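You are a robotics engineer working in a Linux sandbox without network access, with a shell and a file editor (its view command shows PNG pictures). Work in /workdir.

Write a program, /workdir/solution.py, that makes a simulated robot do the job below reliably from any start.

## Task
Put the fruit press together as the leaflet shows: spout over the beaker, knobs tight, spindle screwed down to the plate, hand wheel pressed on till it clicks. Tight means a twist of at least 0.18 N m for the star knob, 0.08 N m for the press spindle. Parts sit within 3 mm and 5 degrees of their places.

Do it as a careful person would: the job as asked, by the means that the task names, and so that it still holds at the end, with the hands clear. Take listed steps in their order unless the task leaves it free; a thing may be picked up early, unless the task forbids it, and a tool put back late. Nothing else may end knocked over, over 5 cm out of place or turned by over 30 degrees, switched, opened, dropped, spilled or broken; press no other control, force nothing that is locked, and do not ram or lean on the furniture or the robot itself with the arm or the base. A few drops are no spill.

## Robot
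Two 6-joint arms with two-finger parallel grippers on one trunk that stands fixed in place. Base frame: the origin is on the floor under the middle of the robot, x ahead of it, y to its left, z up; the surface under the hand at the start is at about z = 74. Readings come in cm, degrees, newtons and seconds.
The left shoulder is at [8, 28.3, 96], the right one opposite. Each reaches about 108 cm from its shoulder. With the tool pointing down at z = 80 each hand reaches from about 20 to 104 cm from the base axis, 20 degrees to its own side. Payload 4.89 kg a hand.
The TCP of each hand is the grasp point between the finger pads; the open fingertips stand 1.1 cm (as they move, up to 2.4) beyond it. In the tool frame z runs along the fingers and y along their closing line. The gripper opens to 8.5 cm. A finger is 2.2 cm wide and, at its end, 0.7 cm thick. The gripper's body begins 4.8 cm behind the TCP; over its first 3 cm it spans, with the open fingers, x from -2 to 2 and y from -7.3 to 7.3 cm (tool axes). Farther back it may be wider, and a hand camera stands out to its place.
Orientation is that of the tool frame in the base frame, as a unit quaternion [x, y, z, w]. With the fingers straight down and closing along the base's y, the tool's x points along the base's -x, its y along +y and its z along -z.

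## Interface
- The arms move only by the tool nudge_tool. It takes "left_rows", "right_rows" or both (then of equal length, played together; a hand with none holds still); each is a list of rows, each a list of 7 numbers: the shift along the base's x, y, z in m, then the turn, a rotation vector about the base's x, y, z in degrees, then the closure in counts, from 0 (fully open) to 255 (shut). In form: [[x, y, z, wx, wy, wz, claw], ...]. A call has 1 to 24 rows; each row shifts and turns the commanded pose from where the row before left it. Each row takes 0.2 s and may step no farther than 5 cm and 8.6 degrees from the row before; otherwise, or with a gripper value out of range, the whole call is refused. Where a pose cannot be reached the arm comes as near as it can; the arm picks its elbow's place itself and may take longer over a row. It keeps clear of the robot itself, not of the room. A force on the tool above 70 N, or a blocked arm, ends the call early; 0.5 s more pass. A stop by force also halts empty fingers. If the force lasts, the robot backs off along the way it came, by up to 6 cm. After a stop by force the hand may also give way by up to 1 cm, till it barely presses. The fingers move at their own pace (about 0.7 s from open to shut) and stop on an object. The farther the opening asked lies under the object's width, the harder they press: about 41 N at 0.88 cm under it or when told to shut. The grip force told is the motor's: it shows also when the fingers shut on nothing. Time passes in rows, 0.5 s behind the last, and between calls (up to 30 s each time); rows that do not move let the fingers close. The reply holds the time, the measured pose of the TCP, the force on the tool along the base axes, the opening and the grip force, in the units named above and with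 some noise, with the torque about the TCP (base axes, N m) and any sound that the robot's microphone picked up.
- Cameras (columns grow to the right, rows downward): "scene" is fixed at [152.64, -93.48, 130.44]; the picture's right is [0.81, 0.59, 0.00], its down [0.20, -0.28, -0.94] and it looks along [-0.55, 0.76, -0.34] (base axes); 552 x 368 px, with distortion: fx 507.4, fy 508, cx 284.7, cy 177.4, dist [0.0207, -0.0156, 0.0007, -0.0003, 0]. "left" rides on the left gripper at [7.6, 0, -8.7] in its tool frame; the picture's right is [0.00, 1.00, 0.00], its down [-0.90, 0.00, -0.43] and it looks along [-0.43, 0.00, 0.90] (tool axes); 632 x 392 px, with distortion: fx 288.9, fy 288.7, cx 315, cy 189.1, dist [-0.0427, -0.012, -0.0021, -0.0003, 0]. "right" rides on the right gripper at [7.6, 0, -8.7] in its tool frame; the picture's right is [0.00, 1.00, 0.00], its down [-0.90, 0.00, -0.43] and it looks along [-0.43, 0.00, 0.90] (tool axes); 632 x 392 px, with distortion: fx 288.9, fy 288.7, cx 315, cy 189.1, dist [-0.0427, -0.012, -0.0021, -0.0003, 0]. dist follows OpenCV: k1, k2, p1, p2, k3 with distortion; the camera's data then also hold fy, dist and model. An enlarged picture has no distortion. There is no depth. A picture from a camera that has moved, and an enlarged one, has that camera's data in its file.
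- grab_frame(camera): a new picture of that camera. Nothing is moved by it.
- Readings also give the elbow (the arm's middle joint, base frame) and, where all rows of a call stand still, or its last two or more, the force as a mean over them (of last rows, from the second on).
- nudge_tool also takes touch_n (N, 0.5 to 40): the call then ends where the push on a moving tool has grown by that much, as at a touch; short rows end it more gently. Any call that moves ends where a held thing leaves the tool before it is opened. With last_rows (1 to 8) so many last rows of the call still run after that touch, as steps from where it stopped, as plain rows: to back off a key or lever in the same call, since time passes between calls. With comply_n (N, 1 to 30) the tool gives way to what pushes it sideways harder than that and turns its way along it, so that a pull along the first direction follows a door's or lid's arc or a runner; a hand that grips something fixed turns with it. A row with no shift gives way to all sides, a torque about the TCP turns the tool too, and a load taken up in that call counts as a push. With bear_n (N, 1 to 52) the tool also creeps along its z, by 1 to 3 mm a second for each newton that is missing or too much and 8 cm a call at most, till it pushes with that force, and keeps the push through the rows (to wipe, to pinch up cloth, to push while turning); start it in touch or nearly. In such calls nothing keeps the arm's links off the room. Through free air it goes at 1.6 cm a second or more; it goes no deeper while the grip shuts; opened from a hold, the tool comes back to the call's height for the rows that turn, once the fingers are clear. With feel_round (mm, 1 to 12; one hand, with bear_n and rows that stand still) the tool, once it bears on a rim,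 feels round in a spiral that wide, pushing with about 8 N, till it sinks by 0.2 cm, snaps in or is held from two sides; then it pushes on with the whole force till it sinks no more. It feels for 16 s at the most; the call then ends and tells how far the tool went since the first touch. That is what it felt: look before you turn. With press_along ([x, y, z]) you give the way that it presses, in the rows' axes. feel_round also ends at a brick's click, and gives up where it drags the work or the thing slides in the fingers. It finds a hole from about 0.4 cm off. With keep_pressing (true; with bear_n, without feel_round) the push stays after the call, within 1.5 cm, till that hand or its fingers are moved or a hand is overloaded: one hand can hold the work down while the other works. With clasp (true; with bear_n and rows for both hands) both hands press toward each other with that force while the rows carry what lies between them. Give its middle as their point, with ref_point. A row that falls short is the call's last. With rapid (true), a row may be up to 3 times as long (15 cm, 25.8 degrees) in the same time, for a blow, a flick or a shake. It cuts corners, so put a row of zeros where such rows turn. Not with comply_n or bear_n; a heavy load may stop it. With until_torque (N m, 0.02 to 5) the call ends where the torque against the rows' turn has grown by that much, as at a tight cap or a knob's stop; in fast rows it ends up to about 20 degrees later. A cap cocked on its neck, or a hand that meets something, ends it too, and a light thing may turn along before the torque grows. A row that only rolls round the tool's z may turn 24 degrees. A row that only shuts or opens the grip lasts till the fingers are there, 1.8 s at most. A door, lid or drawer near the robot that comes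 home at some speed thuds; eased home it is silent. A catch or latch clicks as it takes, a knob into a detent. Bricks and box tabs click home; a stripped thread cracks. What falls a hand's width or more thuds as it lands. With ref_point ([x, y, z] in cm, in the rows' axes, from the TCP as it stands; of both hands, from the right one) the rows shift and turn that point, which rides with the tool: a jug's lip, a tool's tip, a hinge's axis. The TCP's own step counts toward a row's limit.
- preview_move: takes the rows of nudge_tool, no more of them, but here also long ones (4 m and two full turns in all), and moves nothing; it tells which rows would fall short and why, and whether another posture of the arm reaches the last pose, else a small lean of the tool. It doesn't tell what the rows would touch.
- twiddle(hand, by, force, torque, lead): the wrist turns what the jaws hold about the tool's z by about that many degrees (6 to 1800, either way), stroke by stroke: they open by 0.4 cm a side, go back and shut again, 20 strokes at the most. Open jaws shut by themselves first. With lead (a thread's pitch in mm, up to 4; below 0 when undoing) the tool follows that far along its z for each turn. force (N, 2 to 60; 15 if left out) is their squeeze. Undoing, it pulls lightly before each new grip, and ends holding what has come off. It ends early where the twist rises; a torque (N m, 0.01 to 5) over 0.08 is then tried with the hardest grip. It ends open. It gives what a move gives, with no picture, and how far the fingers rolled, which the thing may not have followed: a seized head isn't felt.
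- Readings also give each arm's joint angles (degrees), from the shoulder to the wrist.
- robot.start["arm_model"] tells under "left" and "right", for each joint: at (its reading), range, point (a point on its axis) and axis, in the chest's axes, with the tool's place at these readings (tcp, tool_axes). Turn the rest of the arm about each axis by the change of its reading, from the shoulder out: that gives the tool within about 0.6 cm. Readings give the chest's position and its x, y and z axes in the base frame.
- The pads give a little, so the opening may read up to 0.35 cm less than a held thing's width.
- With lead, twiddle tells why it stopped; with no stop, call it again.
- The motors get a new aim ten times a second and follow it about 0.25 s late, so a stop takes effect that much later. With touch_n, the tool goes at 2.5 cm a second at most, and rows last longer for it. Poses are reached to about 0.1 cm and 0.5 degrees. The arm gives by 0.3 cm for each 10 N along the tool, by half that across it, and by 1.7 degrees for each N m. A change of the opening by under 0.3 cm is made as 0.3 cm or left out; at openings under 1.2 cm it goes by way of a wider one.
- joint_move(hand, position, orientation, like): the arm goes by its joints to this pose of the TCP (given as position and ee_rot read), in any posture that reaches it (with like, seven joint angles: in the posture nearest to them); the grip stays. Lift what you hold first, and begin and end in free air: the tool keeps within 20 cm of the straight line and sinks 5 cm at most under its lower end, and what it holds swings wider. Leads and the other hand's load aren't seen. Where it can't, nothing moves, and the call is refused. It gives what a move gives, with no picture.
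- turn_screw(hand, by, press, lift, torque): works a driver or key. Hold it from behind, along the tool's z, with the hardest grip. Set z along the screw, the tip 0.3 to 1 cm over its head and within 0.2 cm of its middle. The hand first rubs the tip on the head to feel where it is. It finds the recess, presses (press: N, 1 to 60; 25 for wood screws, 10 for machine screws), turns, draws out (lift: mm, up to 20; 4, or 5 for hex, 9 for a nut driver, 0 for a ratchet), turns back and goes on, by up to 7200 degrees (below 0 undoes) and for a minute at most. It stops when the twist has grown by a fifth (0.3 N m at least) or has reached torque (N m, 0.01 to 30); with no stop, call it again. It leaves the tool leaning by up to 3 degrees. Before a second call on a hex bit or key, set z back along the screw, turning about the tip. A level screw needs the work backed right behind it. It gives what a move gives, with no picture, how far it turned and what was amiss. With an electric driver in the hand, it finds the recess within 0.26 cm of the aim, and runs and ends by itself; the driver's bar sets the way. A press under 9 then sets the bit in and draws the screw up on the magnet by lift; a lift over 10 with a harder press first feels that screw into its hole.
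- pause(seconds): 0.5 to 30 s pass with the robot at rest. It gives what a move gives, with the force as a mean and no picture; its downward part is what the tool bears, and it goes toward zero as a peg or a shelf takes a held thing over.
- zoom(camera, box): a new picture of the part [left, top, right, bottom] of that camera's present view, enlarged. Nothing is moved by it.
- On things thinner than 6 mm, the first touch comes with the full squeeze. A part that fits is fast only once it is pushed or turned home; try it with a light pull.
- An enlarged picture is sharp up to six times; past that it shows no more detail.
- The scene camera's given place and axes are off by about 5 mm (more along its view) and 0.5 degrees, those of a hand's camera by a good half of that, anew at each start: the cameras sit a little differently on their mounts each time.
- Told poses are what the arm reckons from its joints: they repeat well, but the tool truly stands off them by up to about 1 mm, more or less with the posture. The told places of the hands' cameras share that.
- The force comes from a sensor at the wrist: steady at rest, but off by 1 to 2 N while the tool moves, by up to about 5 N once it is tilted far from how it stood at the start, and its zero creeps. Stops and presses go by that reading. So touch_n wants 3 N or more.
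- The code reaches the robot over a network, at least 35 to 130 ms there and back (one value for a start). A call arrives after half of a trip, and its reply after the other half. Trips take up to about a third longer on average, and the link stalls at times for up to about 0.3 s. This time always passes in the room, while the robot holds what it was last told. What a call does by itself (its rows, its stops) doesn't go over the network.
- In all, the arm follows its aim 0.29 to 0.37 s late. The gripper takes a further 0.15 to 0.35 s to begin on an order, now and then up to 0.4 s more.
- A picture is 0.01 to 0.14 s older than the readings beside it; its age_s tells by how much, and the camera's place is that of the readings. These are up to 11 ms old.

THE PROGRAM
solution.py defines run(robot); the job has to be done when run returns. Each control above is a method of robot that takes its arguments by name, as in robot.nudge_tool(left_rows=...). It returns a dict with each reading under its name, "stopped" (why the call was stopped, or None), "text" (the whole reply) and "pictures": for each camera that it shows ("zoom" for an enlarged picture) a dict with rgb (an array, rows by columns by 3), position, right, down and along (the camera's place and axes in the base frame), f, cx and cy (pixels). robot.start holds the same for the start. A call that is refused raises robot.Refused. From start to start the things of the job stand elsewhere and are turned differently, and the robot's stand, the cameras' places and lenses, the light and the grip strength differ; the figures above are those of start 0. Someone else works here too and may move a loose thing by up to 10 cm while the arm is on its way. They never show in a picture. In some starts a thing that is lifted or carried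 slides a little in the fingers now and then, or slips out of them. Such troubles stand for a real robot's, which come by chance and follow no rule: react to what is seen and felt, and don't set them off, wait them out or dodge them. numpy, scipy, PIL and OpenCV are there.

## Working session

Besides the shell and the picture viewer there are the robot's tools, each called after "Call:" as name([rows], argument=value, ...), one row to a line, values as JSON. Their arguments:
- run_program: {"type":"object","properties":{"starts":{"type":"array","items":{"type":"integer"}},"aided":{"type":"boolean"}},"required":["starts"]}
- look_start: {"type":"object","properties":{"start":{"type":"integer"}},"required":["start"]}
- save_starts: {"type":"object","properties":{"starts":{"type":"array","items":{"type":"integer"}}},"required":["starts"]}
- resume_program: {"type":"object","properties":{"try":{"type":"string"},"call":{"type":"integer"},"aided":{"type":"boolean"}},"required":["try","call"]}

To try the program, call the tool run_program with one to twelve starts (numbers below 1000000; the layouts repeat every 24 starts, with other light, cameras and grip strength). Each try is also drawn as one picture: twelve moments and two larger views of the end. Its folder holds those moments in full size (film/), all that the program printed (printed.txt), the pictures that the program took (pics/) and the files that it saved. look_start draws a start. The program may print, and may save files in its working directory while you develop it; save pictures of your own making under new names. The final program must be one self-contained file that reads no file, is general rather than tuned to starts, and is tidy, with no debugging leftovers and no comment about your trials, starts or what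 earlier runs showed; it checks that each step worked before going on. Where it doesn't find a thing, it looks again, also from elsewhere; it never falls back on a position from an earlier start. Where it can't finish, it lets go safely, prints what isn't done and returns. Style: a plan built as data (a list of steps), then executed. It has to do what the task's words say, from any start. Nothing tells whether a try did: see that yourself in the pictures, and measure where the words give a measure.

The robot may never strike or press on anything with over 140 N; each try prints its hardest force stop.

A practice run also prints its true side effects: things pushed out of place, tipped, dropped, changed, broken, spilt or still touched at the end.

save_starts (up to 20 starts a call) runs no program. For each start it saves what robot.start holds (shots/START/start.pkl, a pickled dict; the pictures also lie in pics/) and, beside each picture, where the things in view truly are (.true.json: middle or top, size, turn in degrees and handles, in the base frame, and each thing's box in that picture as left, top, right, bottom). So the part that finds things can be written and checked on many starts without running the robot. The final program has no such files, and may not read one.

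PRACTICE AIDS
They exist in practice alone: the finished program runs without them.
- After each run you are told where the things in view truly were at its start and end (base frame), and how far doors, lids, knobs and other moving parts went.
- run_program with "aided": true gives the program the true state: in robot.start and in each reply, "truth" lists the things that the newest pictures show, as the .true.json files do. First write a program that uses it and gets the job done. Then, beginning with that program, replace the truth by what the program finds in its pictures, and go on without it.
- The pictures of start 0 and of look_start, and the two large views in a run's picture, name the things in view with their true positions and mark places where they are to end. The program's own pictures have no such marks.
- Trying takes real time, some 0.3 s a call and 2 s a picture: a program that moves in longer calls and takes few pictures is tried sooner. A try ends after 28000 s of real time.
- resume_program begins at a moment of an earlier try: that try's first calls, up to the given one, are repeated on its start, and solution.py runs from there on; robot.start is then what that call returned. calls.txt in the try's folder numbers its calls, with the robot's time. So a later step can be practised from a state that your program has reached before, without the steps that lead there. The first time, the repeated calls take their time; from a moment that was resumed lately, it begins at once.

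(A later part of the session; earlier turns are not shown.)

```bash
cd /workdir && cat src/70_job.py; cat exp/hooks.py
```

```text
# ---------------------------------------------------------------- handling parts

AS_GRIPPED = (0.6, 0.3, 0.4, 0.3, 0.5, 1)
SLIPPED = (0.6, 0.3, 0.4, 3, 8, 3)
ON_THE_PRESS = (0.5, 0.5, 0.3, 0.02, 0.02, 20)
RELAY_COST = 10


def nearest_alike(kind, goal, pose):
    """The goal, turned about its axis as near to the pose as the part's symmetry allows."""
    yaw = yaw_of(inv(goal) @ pose)
    return goal @ turn(Z, yaw if kind.period < 180 else yaw - wrap(yaw, kind.period))


class Fitter(Bench):
    """Takes parts up and puts them down."""

    def __init__(self, robot):
        super().__init__(robot)
        self.hand = self.held = self.grip = None
        self.shunned, self.fast = [], set()

    def station(self, name, pose, rise=LIFT, watched=False, step=15):
        return Station(squared(KINDS[name], pose) @ KINDS[name].turns(step), rise, self.obstacles([name]), self.shunned, watched)

    def resting_stations(self, name, near):
        """Places and ways to put a part down, spread over the free ground."""
        kind, points = KINDS[name], []
        for point in self.free_spots(name):
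            if all(norm(point - other) > 7 for other in points):
                points.append(point)
        for point in sorted(points, key=lambda point: norm(point - near))[:6]:
            for tilt in kind.rests:
                for yaw in range(0, 360 if tilt else kind.period, 60):
                    pose = shift(*point) @ turn(Z, yaw) @ turn(Y, tilt) @ shift(0, 0, -middle_of(kind.shape, np.eye(4))[2])
                    yield self.station(name, set_on(point[2], kind.shape, pose))

    def fetch(self, name, target):
        """Takes a part with a grip that suits the target, putting it down and taking it anew where that is easier."""
        kind = KINDS[name]
        for _ in range(3):
            if name not in self.places:
                self.take_stock([name])
            pose = self.places[name]
            source = self.station(name, pose, max(LIFT, target.rise * self.near_press(place_of(pose))), step=5)
            best, relay = best_transfer(kind, source, target), None
            least = min(best.cost, 100)
            if least > 2 * RELAY_COST:
                for station in self.resting_stations(name, (place_of(source.poses[0]) + place_of(target.poses[0])) / 2):
                    first = best_transfer(kind, source, station, least - RELAY_COST)
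                    cost = RELAY_COST + first.cost + best_transfer(kind, station, target, least - RELAY_COST - first.cost).cost
                    if cost < least:
                        least, best, relay = cost, first, station
            if not best.grip:
                del self.places[name]
                raise Trouble(f"the {name} cannot be gripped as it lies")
            self.pick(name, best, source.rise)
            if not relay:
                return
            self.put_down([relay])
        raise Trouble(f"no grip on the {name} suits its place")

    def pick(self, name, transfer, rise):
        hand, grip, shape = self.hands[transfer.side], transfer.grip, KINDS[name].shape
        tool = transfer.pose @ grip.pose
        self.shunned.append((hand.side, tool))
        self.park(self.hands[-hand.side])
        hand.asked = grip.width + PLAY
        self.travel(hand, backed(tool))
        if not self.still_there(name, [hand.picture()], 0.45):
            raise Moved(name)
        hand.reach_in(tool)
        hand.open_to(0)
        del self.places[name]
        self.hand, self.held, hand.clicked = hand, name, False
        self.hold(grip)
        if not hand.holds(grip.width):
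            self.let_go()
            raise Trouble(f"the fingers missed the {name}")
        hand.way_out = shift(0, 0, rise) @ hand.pose
        hand.straight(hand.way_out)
        self.check_hold()
        self.shunned.pop()

    def hold(self, grip):
        corners = apply(inv(grip.pose), KINDS[self.held].shape.corners)
        self.grip = grip
        self.hand.load = np.array([(*corner, 0.1, 0.6) for corner in corners[::len(corners) // 80 + 1]])

    def check_hold(self):
        if not self.hand.holds(self.grip.width):
            raise Trouble(f"the {self.held} left the fingers")

    def let_go(self):
        self.held, self.hand.load = None, NO_LOAD
        self.hand.open_to(max(self.grip.width, self.hand.gap) + PLAY)
        self.hand.straight(backed(self.hand.pose), 1.5)
        self.hand.way_out = None

    def carry(self, stations):
        """Brings the held part over the handiest pose of the stations and tells that pose."""
        poses = np.concatenate([station.poses for station in stations])
        costs = np.concatenate([station.costs(self.grip, self.hand.side) for station in stations])
        self.park(self.hands[-self.hand.side])
        index = self.go_to_best(self.hand, shift(0, 0, stations[0].rise) @ poses @ self.grip.pose, costs)
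        self.hand.way_out = self.hand.pose
        self.check_hold()
        return poses[index]

    def put_down(self, stations):
        """Puts the held part down at one of the stations or, with no way to any, right under the hand."""
        name = self.held
        if stations:
            with suppress(NoWay):
                self.carry(stations)
        pose = set_on(TABLE - 1, KINDS[name].shape, self.hand.pose @ inv(self.grip.pose))
        self.hand.straight(pose @ self.grip.pose, 0.3, touch_n=4)
        point = middle_of(KINDS[name].shape, self.hand.pose @ inv(self.grip.pose))
        self.let_go()
        self.inspect(name, point)

    def measure_hold(self):
        """Sees how the held part lies in the fingers and over the press, and tells its pose."""
        hand, kind = self.hand, KINDS[self.held]
        guess = hand.pose @ inv(self.grip.pose)
        sighting = self.watch(hand, self.held, guess)
        self.check_hold()
        pads = hand.pose @ shift(0, 0, 1.5)
        pivoted = [pads @ turn(Y, angle) @ inv(pads) @ guess for angle in range(-24, 25, 4)]
        slid = np.array([x * hand.pose[:3, 0] + z * hand.pose[:3, 2] for x, z in itertools.product(np.arange(-1.2, 1.3, 0.2), repeat=2)])
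        found = [sighting.refined(guess, kind.near_spins, AS_GRIPPED, hand.pose)]
        found += [sighting.refined(pose, kind.near_spins, SLIPPED, hand.pose) for pose in (guess, *sighting.ranked(pivoted, slid)[:3])]
        pose, score = max(found, key=lambda pair: pair[1] + 0.05 * (pair is found[0]))
        if score < 0.35:
            raise Trouble(f"the {self.held} is not seen in the fingers as it should lie")
        self.hold(Grip(inv(pose) @ hand.pose, self.grip.width))
        return pose

    def seen_at_press(self, name, guess):
        """Yields the pose of a part that was let go at the press, as seen from where the hands are and then from near by."""
        for closely in False, True:
            if closely:
                sighting = self.register(self.look_round(self.hand, name, place_of(guess) + 2 * Z, 14, 30, 2), name, guess)
            else:
                sighting = self.watch(self.hand, name, guess)
            pose, score = max([sighting.refined(guess, KINDS[name].near_spins, spread) for spread in (NEAR_BY, ANY_WAY)], key=likeliness)
            if score > 0.4:
                yield pose

    def upright(self, name):
        """The pose of a fitted part, set plumb."""
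        pose = self.places["foot"] @ self.fitted[name]
        return shift(*place_of(pose)) @ turn(Z, yaw_of(pose))

    def come_at(self, name, side, grip, poses):
        """Brings a hand before a fitted part with the grip at each of the poses in turn. Tells the last, set where the part is seen."""
        hand = self.hands[side]
        self.hand, self.grip = hand, grip
        self.park(self.hands[-side])
        hand.asked, views = max(grip.width, 3) + PLAY, []
        for pose in poses:
            self.travel(hand, backed(pose @ grip.pose))
            views.append(hand.picture())
        kind = KINDS[name]
        seen, score = Sighting(views, kind.shape, place_of(pose), self.things([name])).refined(pose, kind.spins, ON_THE_PRESS)
        if score < 0.4:
            raise Moved(name)
        return put_at(pose, place_of(seen))

    def recover(self, trouble):
        """Frees the hands after a trouble, so that the step can begin anew."""
        if self.held:
            self.hand.rest(4)
            if not self.hand.holds(self.grip.width):
                self.held, self.hand.load = None, NO_LOAD
        for hand in self.hands.values():
            if hand.way_out is not None:
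                if not self.held:
                    hand.open_to(hand.gap + PLAY * (hand.asked < hand.gap - 0.1))
                hand.straight(hand.way_out, touch_n=10)
        if self.held:
            self.put_down(list(self.resting_stations(self.held, place_of(self.hand.pose))))
        if isinstance(trouble, Moved):
            self.places.pop(trouble.name, None)
            self.fitted.pop(trouble.name, None)
        if "foot" not in self.places and self.calibrated:
            self.take_stock([])


# ---------------------------------------------------------------- the steps

SHALLOW = 0.6
DABS = [0 * X, *ring(0.16, 0, 6), *ring(0.32, 0, 12)]


@dataclass
class Find:
    """Find the foot and all parts."""

    def __str__(self):
        return "find the parts"

    def done(self, fitter):
        return fitter.calibrated

    def do(self, fitter):
        fitter.take_stock(PARTS)


@dataclass
class Fit:
    """Set a part at its place on the foot. Counted from there, it comes from rise, may catch at entry and is in under sure."""

    part: str
    at: tuple
    rise: float
    entry: float
    sure: float = 0.0
    centred_on: str = None

    def __str__(self):
        return f"fit the {self.part}"

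    def done(self, fitter):
        return self.part in fitter.fitted

    def seat(self, fitter, like=np.eye(4)):
        aside = place_of(fitter.fitted[self.centred_on]) * [1, 1, 0] if self.centred_on else 0 * Z
        return nearest_alike(KINDS[self.part], fitter.places["foot"] @ shift(*(self.at + aside)), like)

    def do(self, fitter):
        fitter.fetch(self.part, fitter.station(self.part, self.seat(fitter), self.rise, watched=True))
        fitter.carry([fitter.station(self.part, self.seat(fitter), self.rise, watched=True)])
        self.line_up(fitter)
        if not any(self.lower(fitter) for _ in range(3)):
            raise Trouble(f"the {self.part} does not go in")
        pose = fitter.hand.pose @ inv(fitter.grip.pose)
        fitter.let_go()
        self.check(fitter, self.seat(fitter, pose))

    def line_up(self, fitter, within=0.0):
        """Brings the part, as it is seen, just over its seat, unless it is within so much of that. Tells whether it was."""
        pose = fitter.measure_hold()
        hand, seat = fitter.hand, self.seat(fitter, pose)
        way = place_of(pose) - place_of(seat)
        if norm(way[:2]) + tilt_of(pose) / 20 < within:
            return True
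        if way[2] > self.entry + 2:
            hand.straight(shift(0, 0, way[2]) @ seat @ fitter.grip.pose)
        hand.straight(shift(0, 0, self.entry + 1) @ seat @ fitter.grip.pose, touch_n=6)
        return False

    def dab(self, fitter, home):
        """Lowers the tool plumb toward a pose till the part touches, and tells how far over that it stays."""
        hand = fitter.hand
        way = [shift(0, 0, height) @ home for height in np.arange(self.entry + 1, -0.7, -0.2)]
        hand.follow([hand.pose, shift(0, 0, way[0][2, 3] - hand.pose[2, 3]) @ hand.pose, *way[:3]])
        hand.follow([hand.pose, *way[3:]], touch_n=4)
        fitter.check_hold()
        return hand.pose[2, 3] - home[2, 3]

    def lower(self, fitter):
        """Lowers the part into its seat, feeling for it if it catches, and tells whether it is in."""
        any(self.line_up(fitter, within=0.25) for _ in range(3))
        hand, heights = fitter.hand, []
        home = self.seat(fitter, hand.pose @ inv(fitter.grip.pose)) @ fitter.grip.pose
        if self.entry < SHALLOW:
            for aside in DABS if self.sure else [0.4 * X, *DABS]:
                heights.append(self.dab(fitter, shift(*aside) @ home))
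                if heights[-1] < max(heights) - 0.18 or self.sure and heights[-1] < self.sure:
                    return True
        else:
            if self.dab(fitter, home) > self.sure:
                hand.rest(2, bear_n=8, feel_round=4, press_along=[0, 0, -1])
                fitter.check_hold()
            if hand.pose[2, 3] < home[2, 3] + self.sure:
                return True
        hand.straight(shift(0, 0, home[2, 3] + self.entry + 1 - hand.pose[2, 3]) @ hand.pose)
        return False

    def check(self, fitter, guess):
        fitter.places[self.part] = guess
        for pose in fitter.seen_at_press(self.part, guess):
            way, rotation = difference(self.seat(fitter, pose), pose)
            if norm(way[:2]) < 0.27 and abs(way[2]) < 0.4 and norm(rotation) < 4:
                fitter.fitted[self.part] = inv(fitter.places["foot"]) @ (self.seat(fitter, pose) if self.part == "beam" else pose)
                break
        del fitter.places[self.part]
        if not self.done(fitter):
            fitter.inspect(self.part, place_of(guess))
            raise Trouble(f"the {self.part} is not seen to sit right")


@dataclass
class Screw:
    """Screw a fitted part down to its home height, till it takes twice the torque (N m) that counts as tight."""

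    part: str
    pitch: float
    home: float
    tight: float

    def __str__(self):
        return f"screw the {self.part} tight"

    def done(self, fitter):
        return self.part in fitter.fast

    def do(self, fitter):
        pose = fitter.upright(self.part)
        side, grip, first, sweep = longest_stroke(KINDS[self.part], fitter.station(self.part, pose, rise=0))
        pose = fitter.come_at(self.part, side, grip, [pose @ turn(Z, first - back) for back in (min(sweep, 180), 0)])
        fitter.hand.reach_in(pose @ grip.pose)
        winder = Winder(fitter.hand, grip, pose, sweep, self.pitch, TABLE + self.home)
        expected = 360 * (pose[2, 3] - TABLE - self.home) / self.pitch
        while not ((winder.run_down() or winder.turned > expected) and winder.tighten(2 * self.tight)):
            if winder.turned > expected + 6 * 360:
                raise Trouble(f"the {self.part} does not get tight")
        if winder.turned < expected - 4 * 360:
            winder.undo()
            raise Trouble(f"the {self.part} went on cocked")
        fitter.let_go()
        for pose in fitter.seen_at_press(self.part, shift(*place_of(winder.axis)[:2], TABLE + self.home)):
            if pose[2, 3] < TABLE + self.home + 0.3:
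                fitter.fitted[self.part] = inv(fitter.places["foot"]) @ pose
                fitter.fast.add(self.part)
                return
        raise Trouble(f"the {self.part} is not seen all the way down")


@dataclass
class Press:
    """Press on the top of a fitted part with shut fingers, harder and harder, till it clicks."""

    part: str
    top: float
    forces: tuple

    def __str__(self):
        return f"press the {self.part} on till it clicks"

    def done(self, fitter):
        return self.part in fitter.fast

    def do(self, fitter):
        station = fitter.station(self.part, fitter.upright(self.part), rise=0)
        options = [(station.costs(grip, side) + grip.cost, side, grip) for grip in pushes(self.top) for side in fitter.hands]
        costs, side, grip = min(options, key=lambda option: option[0].min() + fitter.hands[option[1]].parked)
        clicked = fitter.hand.clicked
        tool = fitter.come_at(self.part, side, grip, [station.poses[costs.argmin()]]) @ grip.pose
        hand = fitter.hand
        hand.clicked, hand.way_out = clicked, hand.pose
        hand.open_to(0)
        hand.straight(shift(0, 0, 1) @ tool, touch_n=6)
        hand.straight(shift(0, 0, -1) @ tool, 0.2, touch_n=4)
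        for force in self.forces:
            hand.rest(12, bear_n=force, press_along=[0, 0, -1])
            if hand.clicked:
                break
        hand.straight(backed(tool))
        if not hand.clicked:
            raise Moved(self.part)
        fitter.fast.add(self.part)


@dataclass
class Clear:
    """Take both hands away from the press."""

    def __str__(self):
        return "take the hands clear"

    def done(self, fitter):
        return all(hand.parked for hand in fitter.hands.values())

    def do(self, fitter):
        for hand in fitter.hands.values():
            fitter.park(hand)


PLAN = [
    Find(),
    Fit("beaker", (0, RING_Y, 1.2), rise=5, entry=0.3, sure=0.45),
    Fit("pan", (0, 0, 4.3), rise=14, entry=0.5, sure=0.22),
    Fit("basket", (0, 0, 5.4), rise=13, entry=1.6, sure=0.5),
    Fit("plate", (0, 0, 10.0), rise=8, entry=2.4, sure=0.6, centred_on="basket"),
    Fit("beam", (0, 0, 14.0), rise=6, entry=2.4, sure=0.6),
    Fit("first knob", (POST_X, 0, 16.1), rise=3, entry=0.3),
    Screw("first knob", pitch=0.125, home=15.35, tight=0.18),
    Fit("second knob", (-POST_X, 0, 16.1), rise=3, entry=0.3),
    Screw("second knob", pitch=0.125, home=15.35, tight=0.18),
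    Fit("spindle", (0, 0, 14.4), rise=4, entry=1.0, sure=0.5),
    Screw("spindle", pitch=0.15, home=13.25, tight=0.08),
    Fit("wheel", (0, 0, 20.4), rise=4, entry=1.0, sure=0.45),
    Press("wheel", top=2.76, forces=(30, 45, 52)),
    Clear(),
]
ATTEMPTS = 6


def run(robot):
    """Does the first step of the plan that is not done, again and again; after a trouble it frees the hands first."""
    fitter, trouble, failed = Fitter(robot), None, []
    while (left := [step for step in PLAN if not step.done(fitter)]) and failed.count(left[0]) < ATTEMPTS:
        trouble = attempt(left[0], fitter, trouble, robot.Refused)
        failed += [left[0]] * (trouble.attempts if trouble else 0)
    if left:
        attempt(Clear(), fitter, trouble, robot.Refused)
        print("Not done:", "; ".join(str(step) for step in PLAN if not step.done(fitter)))
    else:
        print("The fruit press is put together.")


def attempt(step, fitter, trouble, refusal):
    """Does a step, after clearing up the trouble before it, and tells the new trouble if there is one."""
    try:
        if trouble:
            fitter.recover(trouble)
        step.do(fitter)
    except (Trouble, refusal) as new_trouble:
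        print(f"{step}: {new_trouble}")
        return new_trouble
    return None

# ================= DEV HOOKS
import pickle,time,traceback,glob,os,builtins
np.set_printoptions(precision=2,suppress=True,linewidth=200)
LOG=open('log.txt','w');CLOCK=[0,0];T0=time.time()
def log(*a): builtins.print(f'[{CLOCK[1]} {CLOCK[0]:.0f}s]',*a,file=LOG,flush=True)
def print(*a): log('PRINT',*a);builtins.print(*[str(x)[:130] for x in a])
TNAMES={'fruit press foot':'foot','juice beaker':'beaker','juice pan':'pan','press basket':'basket','pressing plate':'plate','cross beam':'beam','star knob':'knob','press spindle':'spindle','hand wheel':'wheel','fruit press leaflet':'leaflet','press beam board':'wide board','press basket board':'narrow board'}
MID={'foot':(0,-3.3,8.2),'beaker':(0,0,1.7),'pan':(0,-1.6,1.35),'basket':(0,0,3.5),'plate':(0,0,1.6),'beam':(0,0,.7),'knob':(0,0,1.05),'spindle':(0,0,4.05),'wheel':(0,0,1.4),'wide board':(0,0,1.6),'narrow board':(0,0,.4),'leaflet':(0,0,13.3)}
TRUTH={};SHOTS=[];STATE={}
def ds(p): return f"{place_of(p)} y{yaw_of(p):.1f} t{tilt_of(p):.1f}"
def terr(n,p):
    c=apply(p,np.array(MID[n]))
    if not TRUTH.get(n): return ''
    t=min(TRUTH[n],key=lambda t:norm(c-t['centre']))
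    return f"ERR {c-t['centre']} truetilt {t['tilt']}"+(f" dyaw {wrap(yaw_of(p)-t['yaw'],180):.1f}" if n in('foot','pan','beam') else '')
class Spy:
    def __init__(s,robot): s.r=robot;s.start=robot.start;s.Refused=robot.Refused
    def __getattr__(s,n):
        def f(**k):
            r=getattr(s.r,n)(**k);s.last=r;CLOCK[1]+=1;CLOCK[0]=r.get('clock',CLOCK[0])
            new={}
            for t in r.get('truth') or []:
                if t['name'] in TNAMES: new.setdefault(TNAMES[t['name']],[]).append(t)
            TRUTH.update(new)
            if n=='preview_move' and 'every row is in reach' not in r['text']: log('PREVIEW',r['text'][:400])
            if n in('nudge_tool','twiddle'):
                h=k.get('hand') or ('left' if 'left_rows' in k else 'right');o={a:b for a,b in k.items() if 'rows' not in a}
                ex=[l[:230] for l in r['text'].split('\n') if not any(l.startswith(w) for w in ['left_','right_','chest','clock','left joints','right joints'])]
                log('  .',h[0],len(k.get(h+'_rows',[])),o or '',np.array(r[h+'_position']),'g',r[h+'_finger_gap'],round(r[h+'_grip_force']),'F',np.array(r[h+'_wrist_force']),'M',np.array(r[h+'_ft_torque']),'q',r[h+'_joint angles'][3],r[h+'_joint angles'][6],*ex)
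            return r
        return f
def name_of(shape): return next((n for n,s in SHAPES.items() if s.walls is shape.walls),'?')
DEPTH=[0]
def overlay(views,shape,pose,screens,tag):
    ims=[]
    for v in views[:2]:
        im=np.clip(v.rgb,0,255).astype(np.uint8)[...,::-1].copy();t=Trace(v,shape,pose,.1,screens)
        for p,k in zip(v.project(apply(pose,t.points))[0],t.hits(pose)): cv2.circle(im,tuple(int(a) for a in np.round(p*16)),14,(0,255,0) if k>.5 else (255,0,255),-1,cv2.LINE_AA,4)
        ims.append(cv2.resize(im,(int(im.shape[1]*392/im.shape[0]),392)))
    cv2.imwrite(f'o{CLOCK[1]:04d}_{tag}.jpg'.replace(' ','_'),np.hstack(ims))
_fit=fit
def fit(views,shape,guess,spread,farthest,screens=(),axes=np.eye(4)):
    p,s=_fit(views,shape,guess,spread,farthest,screens,axes)
    if not DEPTH[0]:
        n=name_of(shape);log('  fit',n,len(views),'sc %.2f'%s,'moved',*difference(guess,p),terr(n,p))
        k=(CLOCK[1],n)
        if len(views)<3 and s>STATE.get(k,-1) and spread is not CAMERA_DOUBT and (n!='foot' or s<.5): STATE[k]=s;overlay(views,shape,p,screens,n)
    return p,s
_resting=Sighting.resting
def resting(self,kind,spot):
    DEPTH[0]+=1;p,s=_resting(self,kind,spot);DEPTH[0]-=1;log('  settle',kind.name,'sc %.2f'%s,ds(p),terr(kind.name,p))
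    if len(self.views)<3: overlay(self.views,self.shape,p,self.screens,'settle_'+kind.name)
    return p,s
Sighting.resting=resting
_calibrate=calibrate
def calibrate(*a):
    r=_calibrate(*a);log('calibrate',*difference(np.eye(4),r[0]),terr('foot',r[1]),round(r[2],2));return r
def traced(cls,name):
    f=getattr(cls,name)
    def g(self,*a,**k):
        log(name,*[x if isinstance(x,str) else f'cost {x.cost:.1f} side {x.side} pitch {180-tilt_of(x.grip.pose):.0f} w {x.grip.width} gc {x.grip.cost:.1f}' if isinstance(x,Transfer) else '' for x in a]);return f(self,*a,**k)
    setattr(cls,name,g)
for c,ns in ((Bench,'take_stock inspect'),(Fitter,'fetch pick carry put_down let_go recover come_at'),(Fit,'lower check'),(Bench,'look_round'),(Winder,'undo')):
    for n in ns.split():
        if hasattr(c,n): traced(c,n)
_dab=Fit.dab
def dab(self,f,home):
    h=_dab(self,f,home);log('dab %.2f'%h,place_of(f.hand.pose)-place_of(home));return h
Fit.dab=dab
_mh=Fitter.measure_hold
def mh(self):
    p=_mh(self);n=KINDS[self.held].name;log('hold',n,'t%.1f'%tilt_of(p),terr(n,p),'foot',terr('foot',self.places['foot']));return p
Fitter.measure_hold=mh
_tw=Winder.twist;TW=[]
def twist(self):
    t=_tw(self);TW.append(round(float(t),2));return t
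Winder.twist=twist
_tg=Winder.tighten
def tighten(self,t):
    TW.clear();a=self.turned;r=_tg(self,t);log('tighten at %.2f turns'%(a/360),'sweep',self.sweep,'pitch %.0f'%(180-tilt_of(self.grip.pose)),r,*TW[1:]);return r
Winder.tighten=tighten
_picture=Hand.picture
def picture(self,*a):
    v=_picture(self,*a);p=self.robot.last['pictures']['zoom'];F=STATE['fitter']
    pickle.dump(dict(pic=dict(p,rgb=cv2.imencode('.png',p['rgb'])[1]),cam=self.name,truth=dict(TRUTH),**snapshot(F)),open(f'v{CLOCK[1]:04d}.pkl','wb'));return v
Hand.picture=picture
def snapshot(F):
    return dict(places=dict(F.places),fitted=dict(F.fitted),fast=set(F.fast),held=F.held,grip=F.grip and vars(F.grip),side=F.hand and F.hand.side,calibrated=F.calibrated,call=CLOCK[1],clock=CLOCK[0],
                hands={s:{k:v for k,v in vars(h).items() if k not in('robot','lens')} for s,h in F.hands.items()})
_attempt=attempt
def attempt(step,fitter,*a):
    STATE['fitter']=fitter;fitter.hands[1].read(fitter.hands[1].robot.pause(seconds=0.5))
    log('=====',step,'real %.0f cpu %.0f'%(time.time()-T0,time.process_time()))
    pickle.dump(dict(snapshot(fitter),step=str(step)),open(f"state{CLOCK[1]:04d}.pkl",'wb'))
    return _attempt(step,fitter,*a)
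_run=run;_init=Fitter.__init__
def run(robot):
    robot=Spy(robot)
    if robot.start.get('clock',0)>0:
        S=[pickle.load(open(f,'rb')) for f in sorted(glob.glob('/workdir/runs/*/state*.pkl'))[::-1]]
        S=min(S,key=lambda s:abs(s['clock']-robot.start['clock'])+sum(norm(place_of(h['pose'])-robot.start[h['name']+'_position']) for h in s['hands'].values()))
        CLOCK[:]=S['clock'],S['call'];log('RESUME',S['step'],robot.start['clock'])
        def init(self,robot):
            _init(self,robot);self.places,self.fitted,self.calibrated=S['places'],S['fitted'],S['calibrated'];self.hand=self.hands.get(S['side']);self.fast=S.get('fast',set())
            for s,h in self.hands.items(): vars(h).update({k:v for k,v in S['hands'][s].items() if k in('mount','parked','asked')})
        Fitter.__init__=init
    try: _run(robot)
    except Exception: log(traceback.format_exc());builtins.print(traceback.format_exc()[-400:])
    log('END real %.0f cpu %.0f'%(time.time()-T0,time.process_time()))
```

Call:
run_program(starts=[0,2,4,10,11,17,20,21], aided=true)

```text
start 0: the program ran to its end; ended at 1110 s after 683 calls; force stops 0; side effects: none; picture: runs/023_start0/film.png
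truly, at the start (base frame, cm): fruit press foot middle [75.3, 1.4, 82.2], turned -86.0 degrees; juice beaker middle [92.7, 38.8, 76.1], turned -41.0 degrees; juice pan middle [70.3, -28.2, 76.1], turned -6.0 degrees; press basket middle [90.6, -24.9, 78.3], turned -40.0 degrees; pressing plate middle [73.5, 20.5, 76.4], turned 90.0 degrees; cross beam middle [65.2, 26.0, 76.3], turned 90.0 degrees; star knob middle [87.9, 27.8, 75.8], turned 26.0 degrees; star knob middle [99.5, 29.9, 75.0], turned -134.0 degrees; press spindle middle [82.0, 26.0, 78.9], turned 90.0 degrees; hand wheel middle [76.5, 36.1, 76.2], turned -58.0 degrees; fruit press leaflet middle [50.5, 2.9, 87.3], turned 90.0 degrees; kitchen scale tare button middle [64.4, 69.5, 91.9], slid to -0.0 (shut 0.0, open 0.2); press beam board middle [78.0, 26.0, 75.6], turned 90.0 degrees; press basket board middle [78.0, -20.5, 74.4], turned 90.0 degrees; tub of oat flakes middle [44.0, 73.0, 96.0], turned -90.0 degrees; green tea towel middle [41.9, 57.9, 65.0], its own corners [[29.3, 57.3, 48.8], [53.4, 56.9, 48.0], [54.1, 59.1, 55.2], [30.4, 58.4, 54.5]], 5% lying open
truly, at the end (base frame, cm): fruit press foot middle [75.4, 1.3, 82.2], turned -87.0 degrees; juice beaker middle [68.9, 1.1, 76.9], turned 51.0 degrees; juice pan middle [77.2, 1.3, 79.6], turned -88.0 degrees; press basket middle [78.7, 1.4, 82.9], turned 3.0 degrees; pressing plate middle [78.7, 1.3, 85.6], turned 98.0 degrees; cross beam middle [78.7, 1.3, 88.7], turned 93.0 degrees; star knob middle [79.1, -7.1, 90.4], turned 1.0 degrees; star knob middle [78.4, 9.9, 90.4], turned -152.0 degrees; press spindle middle [78.7, 1.3, 91.3], turned 96.0 degrees; hand wheel middle [78.7, 1.3, 95.7], turned -65.0 degrees; press beam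 board middle [78.0, 26.0, 75.6], turned 90.0 degrees; press basket board middle [78.0, -20.5, 74.4], turned 90.0 degrees; kitchen scale tare button middle [64.4, 69.5, 91.9], slid to -0.0 (shut 0.0, open 0.2)
truly, parts that move: kitchen scale tare button slides from 0 (shut) to 2 (open) mm: -0 at the start, -0 to -0 on the way, -0 at the end
The fruit press is put together.

start 2: the program ran to its end; ended at 922 s after 586 calls; force stops 0; side effects: none; picture: runs/023_start2/film.png
truly, at the start (base frame, cm): fruit press foot middle [73.0, 1.0, 82.2], turned 90.0 degrees; juice beaker middle [89.0, 37.3, 76.4], turned -66.0 degrees; juice pan middle [66.0, -20.3, 76.1], turned 84.0 degrees; press basket middle [82.8, -26.1, 78.3], turned 56.0 degrees; pressing plate middle [68.5, 20.5, 76.4], turned 90.0 degrees; cross beam middle [60.2, 26.0, 76.3], turned 90.0 degrees; star knob middle [77.5, 18.8, 75.8], turned 90.0 degrees; star knob middle [87.1, 26.2, 75.8], turned 7.0 degrees; press spindle middle [81.8, 24.4, 76.0], turned 89.0 degrees; hand wheel middle [68.5, 31.8, 76.2], turned 90.0 degrees; press beam board middle [73.0, 26.0, 75.6], turned 90.0 degrees; fruit press leaflet middle [43.5, -4.5, 87.3], turned 91.0 degrees; press basket board middle [72.4, -20.9, 74.4], turned 84.0 degrees; kitchen scale middle [68.0, 75.0, 90.9], turned -90.0 degrees
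truly, at the end (base frame, cm): fruit press foot middle [72.8, 1.1, 82.2], turned 90.0 degrees; juice beaker middle [79.5, 1.1, 76.9], turned -102.0 degrees; juice pan middle [71.1, 1.1, 79.6], turned 90.0 degrees; press basket middle [69.5, 1.1, 82.9], turned 102.0 degrees; pressing plate middle [69.6, 1.2, 85.6], turned 98.0 degrees; cross beam middle [69.4, 1.1, 88.7], turned 90.0 degrees; star knob middle [69.4, 9.6, 90.4], turned 35.0 degrees; star knob middle [69.5, -7.4, 90.4], turned -17.0 degrees; press spindle middle [69.4, 1.1, 91.3], turned 71.0 degrees; hand wheel middle [69.4, 1.1, 95.7], turned 85.0 degrees; press beam board middle [73.0, 26.0, 75.6], turned 90.0 degrees; press basket board middle [72.3, -20.9, 74.4], turned 84.0 degrees
The fruit press is put together.

start 4: the program ran to its end; ended at 1034 s after 660 calls; force stops 0; side effects: none; picture: runs/023_start4/film.png
truly, at the start (base frame, cm): fruit press foot middle [73.0, 1.0, 82.2], turned 90.0 degrees; juice beaker middle [85.9, 35.7, 76.5], turned -95.0 degrees; juice pan middle [67.1, -19.9, 76.1], turned 84.0 degrees; press basket middle [82.7, -27.1, 78.3], turned -176.0 degrees; pressing plate middle [68.5, 20.5, 76.4], turned 90.0 degrees; cross beam middle [60.2, 26.0, 76.3], turned 90.0 degrees; star knob middle [79.8, 14.0, 75.4], turned -12.0 degrees; star knob middle [91.3, 29.3, 75.7], turned -91.0 degrees; press spindle middle [79.2, 23.6, 76.0], turned 159.0 degrees; hand wheel middle [68.5, 31.8, 76.2], turned 90.0 degrees; fruit press leaflet middle [43.8, 2.8, 87.3], turned 94.0 degrees; press basket board middle [73.4, -20.6, 74.4], turned 84.0 degrees; press beam board middle [73.0, 26.0, 75.6], turned 90.0 degrees; kitchen scale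 tare button middle [59.4, 69.5, 91.9], slid to -0.0 (shut 0.0, open 0.2); tub of oat flakes middle [39.0, 73.0, 96.0], turned -90.0 degrees
truly, at the end (base frame, cm): fruit press foot middle [73.0, 1.1, 82.2], turned 90.0 degrees; juice beaker middle [79.7, 1.0, 76.9], turned -101.0 degrees; juice pan middle [71.3, 1.1, 79.6], turned 90.0 degrees; press basket middle [69.9, 1.1, 82.9], turned -126.0 degrees; pressing plate middle [69.8, 1.0, 85.6], turned 44.0 degrees; cross beam middle [69.7, 1.2, 88.7], turned 89.0 degrees; star knob middle [69.7, -7.4, 90.4], turned 48.0 degrees; star knob middle [69.8, 9.6, 90.4], turned -148.0 degrees; press spindle middle [69.7, 1.2, 91.3], turned 164.0 degrees; hand wheel middle [69.7, 1.2, 95.7], turned 84.0 degrees; press beam board middle [73.0, 26.0, 75.6], turned 90.0 degrees; press basket board middle [73.4, -20.6, 74.4], turned 84.0 degrees; kitchen scale tare button middle [59.4, 69.5, 91.9], slid to -0.0 (shut 0.0, open 0.2)
truly, parts that move: kitchen scale tare button slides from 0 (shut) to 2 (open) mm: -0 at the start, -0 to -0 on the way, -0 at the end
fit the plate: the fingers missed the plate
The fruit press is put together.

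start 10: the program ran to its end; ended at 1608 s after 941 calls; force stops 0; side effects: none; picture: runs/023_start10/film.png
truly, at the start (base frame, cm): fruit press foot middle [88.3, -4.8, 82.2], turned 87.0 degrees; juice beaker middle [102.2, 30.8, 76.5], turned 50.0 degrees; juice pan middle [80.8, -32.8, 76.2], turned 142.0 degrees; press basket middle [101.7, -28.9, 78.3], turned -167.0 degrees; pressing plate middle [83.5, 15.5, 76.4], turned 90.0 degrees; cross beam middle [75.2, 21.0, 76.3], turned 90.0 degrees; star knob middle [92.5, 13.8, 75.8], turned 90.0 degrees; star knob middle [110.0, 24.4, 75.0], turned 11.0 degrees; press spindle middle [92.0, 21.0, 78.9], turned 90.0 degrees; hand wheel middle [89.0, 31.9, 76.2], turned -147.0 degrees; fruit press leaflet middle [58.4, 1.4, 87.3], turned 85.0 degrees; press basket board middle [88.0, -25.5, 74.4], turned 90.0 degrees; tub of oat flakes middle [54.0, 68.0, 96.0], turned -90.0 degrees; kitchen scale tare button middle [74.4, 64.5, 91.9], slid to -0.0 (shut 0.0, open 0.2)
truly, at the end (base frame, cm): fruit press foot middle [87.3, -4.3, 82.2], turned 86.0 degrees; juice beaker middle [94.0, -4.8, 76.9], turned -44.0 degrees; juice pan middle [85.7, -4.2, 79.6], turned 85.0 degrees; press basket middle [84.1, -4.0, 82.9], turned 165.0 degrees; pressing plate middle [84.1, -4.0, 85.6], turned 118.0 degrees; cross beam middle [83.9, -4.0, 88.7], turned 86.0 degrees; star knob middle [84.6, 4.4, 90.4], turned 117.0 degrees; star knob middle [83.5, -12.6, 90.4], turned -60.0 degrees; press spindle middle [83.9, -4.0, 91.3], turned 83.0 degrees; hand wheel middle [89.0, 31.9, 76.2], turned -147.0 degrees; fruit press leaflet middle [58.4, 1.4, 87.3], turned 85.0 degrees; press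 basket board middle [88.0, -25.5, 74.4], turned 90.0 degrees; press beam board middle [88.0, 21.0, 75.6], turned 90.0 degrees; kitchen scale tare button middle [74.4, 64.5, 91.9], slid to -0.0 (shut 0.0, open 0.2)
truly, parts that move: kitchen scale tare button slides from 0 (shut) to 2 (open) mm: -0 at the start, -0 to -0 on the way, -0 at the end
screw the spindle tight: the foot is not where it was seen
screw the spindle tight: the spindle is not where it was seen
 "solution.py", line 1990, in attempt
    return _attempt(step,fitter,*a)
  File "solution.py", line 1890, in attempt
    step.do(fitter)
    ~~~~~~~^^^^^^^^
  File "solution.py", line 1781, in do
    pose = fitter.upright(self.part)
  File "solution.py", line 1623, in upright
    pose = self.places["foot"] @ self.fitted[name]
                                 ~~~~~~~~~~~^^^^^^
KeyError: 'spindle'

start 11: the program ran to its end; ended at 972 s after 597 calls; force stops 0; side effects: none; picture: runs/023_start11/film.png
truly, at the start (base frame, cm): fruit press foot middle [64.9, 3.4, 82.2], turned 171.0 degrees; juice beaker middle [44.6, -20.2, 75.7], turned 98.0 degrees; juice pan middle [73.4, 25.5, 76.1], turned -90.0 degrees; press basket middle [54.0, 31.1, 78.3], turned 77.0 degrees; pressing plate middle [71.5, -15.5, 76.4], turned -90.0 degrees; cross beam middle [79.8, -21.0, 76.3], turned -90.0 degrees; star knob middle [56.5, -13.9, 75.8], turned -39.0 degrees; star knob middle [54.1, -30.8, 75.8], turned -123.0 degrees; press spindle middle [62.5, -24.2, 76.0], turned 142.0 degrees; hand wheel middle [68.9, -32.6, 76.1], turned 165.0 degrees; press basket board middle [67.0, 25.5, 74.4], turned -90.0 degrees; kitchen scale tare button middle [80.6, -64.5, 91.9], slid to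 -0.0 (shut 0.0, open 0.2); kitchen scale middle [72.0, -70.0, 90.9], turned 90.0 degrees; press beam board middle [67.0, -21.0, 75.6], turned -90.0 degrees; fruit press leaflet middle [96.3, 5.1, 87.3], turned -94.0 degrees
truly, at the end (base frame, cm): fruit press foot middle [64.9, 3.4, 82.2], turned 171.0 degrees; juice beaker middle [66.1, 9.9, 76.9], turned 85.0 degrees; juice pan middle [64.7, 1.7, 79.6], turned 170.0 degrees; press basket middle [64.4, 0.1, 82.9], turned 165.0 degrees; pressing plate middle [64.4, 0.1, 85.6], turned -100.0 degrees; cross beam middle [64.3, 0.1, 88.7], turned 171.0 degrees; star knob middle [56.0, 1.4, 90.4], turned -78.0 degrees; star knob middle [72.8, -1.2, 90.4], turned -147.0 degrees; press spindle middle [64.3, 0.1, 91.3], turned -176.0 degrees; hand wheel middle [64.3, 0.1, 95.7], turned -105.0 degrees; press basket board middle [67.0, 25.5, 74.4], turned -90.0 degrees; press beam board middle [67.0, -21.0, 75.6], turned -90.0 degrees
truly, parts that move: kitchen scale tare button slides from 0 (shut) to 2 (open) mm: -0 at the start, -0 to -0 on the way, -0 at the end
The fruit press is put together.

start 17: the program ran to its end; ended at 1180 s after 706 calls; force stops 0; side effects: none; picture: runs/023_start17/film.png
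truly, at the start (base frame, cm): fruit press foot middle [83.5, 7.0, 82.2], turned 178.0 degrees; juice beaker middle [104.8, 32.9, 75.7], turned -84.0 degrees; juice pan middle [75.7, -15.0, 76.1], turned 87.0 degrees; press basket middle [91.3, -24.3, 78.2], turned -3.0 degrees; pressing plate middle [78.5, 25.5, 76.4], turned 90.0 degrees; cross beam middle [70.2, 31.0, 76.3], turned 90.0 degrees; star knob middle [90.1, 26.6, 75.8], turned 149.0 degrees; star knob middle [92.6, 38.5, 75.8], turned 93.0 degrees; press spindle middle [94.0, 33.1, 76.0], turned -47.0 degrees; hand wheel middle [78.5, 36.8, 76.2], turned 90.0 degrees; kitchen scale tare button middle [69.4, 74.5, 91.9], slid to -0.0 (shut 0.0, open 0.2); tub of oat flakes middle [49.0, 78.0, 96.0], turned -90.0 degrees; fruit press leaflet middle [55.3, 19.0, 87.3], turned 88.0 degrees; press beam board middle [83.0, 31.0, 75.6], turned 90.0 degrees; kitchen scale middle [78.0, 80.0, 90.9], turned -90.0 degrees; green tea towel middle [46.9, 62.9, 65.0], its own corners [[34.3, 62.3, 48.8], [58.4, 61.9, 48.0], [59.1, 64.1, 55.2], [35.4, 63.4, 54.5]], 5% lying open
truly, at the end (base frame, cm): fruit press foot middle [83.6, 6.8, 82.2], turned 178.0 degrees; juice beaker middle [83.7, 13.5, 76.9], turned -138.0 degrees; juice pan middle [83.6, 5.1, 79.6], turned 179.0 degrees; press basket middle [83.5, 3.5, 82.9], turned 73.0 degrees; pressing plate middle [83.4, 3.5, 85.6], turned 95.0 degrees; cross beam middle [83.5, 3.5, 88.7], turned -1.0 degrees; star knob middle [75.0, 3.8, 90.4], turned 126.0 degrees; star knob middle [92.0, 3.3, 90.4], turned 0.0 degrees; press spindle middle [83.5, 3.5, 91.3], turned 121.0 degrees; hand wheel middle [83.5, 3.5, 95.7], turned 18.0 degrees; press beam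 board middle [83.0, 31.0, 75.6], turned 90.0 degrees; press basket board middle [82.0, -15.3, 74.4], turned 87.0 degrees; fruit press leaflet middle [55.3, 19.0, 87.3], turned 88.0 degrees; kitchen scale tare button middle [69.4, 74.5, 91.9], slid to -0.0 (shut 0.0, open 0.2)
truly, parts that move: kitchen scale tare button slides from 0 (shut) to 2 (open) mm: -0 at the start, -0 to -0 on the way, -0 at the end
The fruit press is put together.

start 20: the program ran to its end; ended at 469 s after 272 calls; force stops 0; side effects: none; picture: runs/023_start20/film.png
truly, at the start (base frame, cm): fruit press foot middle [83.0, 1.0, 82.2], turned 90.0 degrees; juice beaker middle [107.0, 28.9, 75.7], turned 21.0 degrees; juice pan middle [74.9, -20.6, 76.1], turned -170.0 degrees; press basket middle [91.7, -30.3, 78.1], turned 56.0 degrees; pressing plate middle [82.8, 19.4, 76.4], turned -14.0 degrees; cross beam middle [70.2, 26.0, 76.3], turned 90.0 degrees; star knob middle [92.8, 20.3, 75.8], turned 92.0 degrees; star knob middle [98.3, 39.8, 75.7], turned -8.0 degrees; press spindle middle [94.0, 25.2, 76.0], turned -72.0 degrees; hand wheel middle [78.5, 31.8, 76.2], turned 90.0 degrees; kitchen scale tare button middle [69.4, 69.5, 91.9], slid to -0.0 (shut 0.0, open 0.2); fruit press leaflet middle [54.0, 2.5, 87.3], turned 93.0 degrees; press beam board middle [83.0, 26.0, 75.6], turned 90.0 degrees; tub of oat flakes middle [49.0, 73.0, 96.0], turned -90.0 degrees; press basket board middle [83.0, -20.5, 74.4], turned 90.0 degrees; kitchen scale middle [78.0, 75.0, 90.9], turned -90.0 degrees
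truly, at the end (base frame, cm): fruit press foot middle [83.0, 1.0, 82.2], turned 90.0 degrees; juice beaker middle [108.8, 20.5, 75.7], turned 21.0 degrees; juice pan middle [74.9, -20.6, 76.1], turned -170.0 degrees; press basket middle [91.7, -30.3, 78.1], turned 56.0 degrees; pressing plate middle [82.8, 19.4, 76.4], turned -14.0 degrees; cross beam middle [70.2, 26.0, 76.3], turned 90.0 degrees; star knob middle [92.8, 20.3, 75.8], turned 92.0 degrees; star knob middle [98.3, 39.8, 75.7], turned -8.0 degrees; press spindle middle [94.0, 25.2, 76.0], turned -72.0 degrees; hand wheel middle [78.5, 31.8, 76.2], turned 90.0 degrees; press beam board middle [83.0, 26.0, 75.6], turned 90.0 degrees; press basket board middle [83.0, -20.5, 74.4], turned 90.0 degrees; kitchen scale tare button middle [69.4, 69.5, 91.9], slid to -0.0 (shut 0.0, open 0.2)
truly, parts that move: kitchen scale tare button slides from 0 (shut) to 2 (open) mm: -0 at the start, -0 to -0 on the way, -0 at the end
fit the beaker: the beaker is not where it was seen
fit the beaker: the beaker cannot be gripped as it lies
fit the beaker: the beaker cannot be gripped as it lies
fit the beaker: the beaker cannot be gripped as it lies
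fit the beaker: the beaker cannot be gripped as it lies
fit the beaker: the beaker cannot be gripped as it lies
Not done: fit the beaker; fit the pan; fit the basket; fit the plate; fit the beam; fit the first knob; screw the first knob tight; fit the

start 21: the program ran to its end; ended at 1060 s after 628 calls; force stops 0; side effects: none; picture: runs/023_start21/film.png
truly, at the start (base frame, cm): fruit press foot middle [74.7, 0.2, 82.2], turned -88.0 degrees; juice beaker middle [101.9, 28.3, 75.7], turned 85.0 degrees; juice pan middle [69.5, -23.8, 76.1], turned -160.0 degrees; press basket middle [87.6, -29.2, 78.2], turned 127.0 degrees; pressing plate middle [73.5, 20.5, 76.4], turned 90.0 degrees; cross beam middle [65.2, 26.0, 76.3], turned 90.0 degrees; star knob middle [82.5, 18.8, 75.8], turned 90.0 degrees; star knob middle [91.1, 29.5, 75.8], turned 109.0 degrees; press spindle middle [85.0, 27.7, 76.0], turned -124.0 degrees; hand wheel middle [73.7, 37.4, 76.1], turned -129.0 degrees; press basket board middle [77.3, -21.0, 74.4], turned 91.0 degrees; press beam board middle [78.0, 26.0, 75.6], turned 90.0 degrees; kitchen scale tare button middle [64.4, 69.5, 91.9], slid to -0.0 (shut 0.0, open 0.2); fruit press leaflet middle [48.3, 4.3, 87.3], turned 92.0 degrees; kitchen scale middle [73.0, 75.0, 90.9], turned -90.0 degrees; tub of oat flakes middle [44.0, 73.0, 96.0], turned -90.0 degrees
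truly, at the end (base frame, cm): fruit press foot middle [74.9, 0.0, 82.2], turned -90.0 degrees; juice beaker middle [68.2, -0.1, 76.9], turned -11.0 degrees; juice pan middle [76.7, 0.0, 79.6], turned -91.0 degrees; press basket middle [78.2, 0.0, 82.9], turned -180.0 degrees; pressing plate middle [78.4, 0.1, 85.6], turned 98.0 degrees; cross beam middle [78.3, 0.0, 88.7], turned 90.0 degrees; star knob middle [78.2, -8.5, 90.4], turned 26.0 degrees; star knob middle [78.2, 8.5, 90.4], turned 81.0 degrees; press spindle middle [78.3, 0.0, 91.3], turned 119.0 degrees; hand wheel middle [78.3, 0.0, 95.7], turned 142.0 degrees; press beam board middle [78.0, 26.0, 75.6], turned 90.0 degrees; press basket board middle [77.2, -21.0, 74.4], turned 91.0 degrees; kitchen scale tare button middle [64.4, 69.5, 91.9], slid to -0.0 (shut 0.0, open 0.2)
truly, parts that move: kitchen scale tare button slides from 0 (shut) to 2 (open) mm: -0 at the start, -0 to -0 on the way, -0 at the end
The fruit press is put together.
```

```bash
cd /workdir && grep -n "=====\|PRINT\|tighten" runs/023_start10/log.txt | cut -c1-260; cat tmp/lg.py
```

```text
1:[3 1s] ===== find the parts real 2 cpu 0
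97:[122 224s] ===== fit the beaker real 373 cpu 69
143:[146 258s] ===== fit the pan real 411 cpu 72
190:[172 301s] ===== fit the basket real 485 cpu 76
237:[197 340s] ===== fit the plate real 542 cpu 79
284:[223 379s] ===== fit the beam real 612 cpu 82
330:[247 412s] ===== fit the first knob real 665 cpu 85
379:[273 446s] ===== screw the first knob tight real 716 cpu 88
475:[370 666s] tighten at 5.19 turns sweep 150 pitch 15 False 0.03 0.05 0.02 0.04 0.02 0.03 0.02 0.06 0.02 0.02
503:[397 711s] tighten at 6.00 turns sweep 150 pitch 15 True 0.21 0.22 0.37 0.4 0.41 0.5 0.44 0.38 0.33 0.14 0.27 0.59
513:[403 717s] ===== fit the second knob real 1156 cpu 90
563:[430 760s] ===== screw the second knob tight real 1201 cpu 98
626:[495 881s] tighten at 5.50 turns sweep 330 pitch 0 False 0.04 0.04 0.04 0.05 0.03 0.04 0.02 0.01 0.03 0.03
650:[518 909s] tighten at 6.02 turns sweep 330 pitch 0 True 0.05 0.06 -0.0 0.12 0.24 0.22 0.13 0.32 0.35 0.41 0.47 0.55 0.59 0.64
660:[524 915s] ===== fit the spindle real 1483 cpu 100
707:[550 952s] ===== screw the spindle tight real 1531 cpu 104
785:[630 1117s] tighten at 3.25 turns sweep 165 pitch 15 False 0.05 0.05 0.08 0.03 0.01 0.03 0.06 0.04 0.04 0.06 0.06 0.04 0.04 0.07 0.07 0.02 0.01 0.01 0.02 0.03
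804:[648 1142s] tighten at 3.54 turns sweep 165 pitch 15 False -0.03 0.01 -0.04 0.01 0.04 0.01 0.02 0.03 0.04 0.04
823:[666 1164s] tighten at 3.71 turns sweep 165 pitch 15 False -0.01 0.02 -0.0 0.01 0.0 -0.0 0.04 0.01 0.05 0.02
842:[684 1188s] tighten at 3.93 turns sweep 165 pitch 15 False -0.05 0.02 0.02 0.01 -0.01 0.01 0.01 0.02 0.04 0.05
861:[702 1212s] tighten at 4.10 turns sweep 165 pitch 15 False 0.03 0.01 0.03 0.0 -0.01 0.01 0.03 0.03 0.02 0.02
880:[720 1236s] tighten at 4.34 turns sweep 165 pitch 15 False -0.04 -0.01 0.04 0.01 0.04 0.02 0.05 0.04 0.04 0.02
926:[765 1286s] tighten at 4.59 turns sweep 165 pitch 15 False -0.0 0.06 0.04 0.06 0.05 0.1 0.04 0.06 0.07 0.08 0.06 0.1 0.05 0.07 0.07 0.08 0.04 0.05 0.07 0.07 0.07 0.04 0.05 0.08 0.05 0.05 0.05 0.06 0.06 0.08 0.01 0.04 0.01 0.07 0.01 0.01 0.04
970:[808 1383s] tighten at 7.08 turns sweep 165 pitch 15 False 0.05 0.04 0.01 0.03 0.03 0.03 0.06 0.05 0.03 0.01
990:[827 1414s] tighten at 7.62 turns sweep 165 pitch 15 False 0.01 0.05 0.05 0.03 0.02 0.01 0.02 0.02 0.02 0.05
1014:[850 1449s] tighten at 8.16 turns sweep 165 pitch 15 False 0.03 0.02 0.06 0.1 0.03 0.04 0.05 0.03 0.03 0.07 0.07 0.03 0.03 0.03
1034:[869 1480s] tighten at 8.74 turns sweep 165 pitch 15 False 0.03 0.03 0.03 0.03 0.03 0.04 0.02 0.02 0.05 0.06
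1054:[888 1512s] tighten at 9.28 turns sweep 165 pitch 15 False 0.02 0.01 -0.01 -0.02 -0.01 -0.01 -0.0 -0.03 -0.0 0.0
1068:[901 1531s] tighten at 9.56 turns sweep 165 pitch 15 True 0.15 0.39 0.34 0.46 0.6
1074:[906 1536s] PRINT screw the spindle tight: the foot is not where it was seen
1075:[907 1537s] ===== screw the spindle tight real 2557 cpu 106
1103:[940 1607s] PRINT screw the spindle tight: the spindle is not where it was seen
1104:[941 1608s] ===== screw the spindle tight real 2644 cpu 126
import sys,re
# lg.py run from to [n=no nudges]
L=[l.rstrip() for l in open(f'/workdir/runs/{sys.argv[1]}/log.txt')];a,b=int(sys.argv[2]),int(sys.argv[3]);out=[];best={}
for l in L:
    m=re.match(r'\[(\d+) (\d+)s\]\s*(.*)',l)
    if not m: out.append(l);continue
    c,t=int(m[1]),re.sub(r' +',' ',m[3]).replace('[ ','[').replace(' ]',']').replace('truetilt','tt').replace('the force on the tool changed by as much as was asked','TOUCH')
    t=re.sub(r'; the commanded.*','',t)
    if not a<=c<=b or t.startswith('fit foot 1') or (t[0]=='.' and len(sys.argv)>4 and 'stopped' not in t): continue
    if t.startswith('fit '):
        k=(c,t.split()[1]);s=float(re.search(r'sc ([\d.]+)',t)[1])
        if k[1]=='foot' and s>.45 and len(sys.argv)>4: continue
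        t=re.sub(r'moved \[.*?\] \[.*?\] ','',t) if len(sys.argv)>4 else t
        if k in best:
            if s>best[k][0]: out[best[k][1]]=f'{c} {t}';best[k]=(s,best[k][1])
            continue
        best[k]=(s,len(out))
    out.append(f'{c} {t}')
print('\n'.join(o[:260] for o in out))
```

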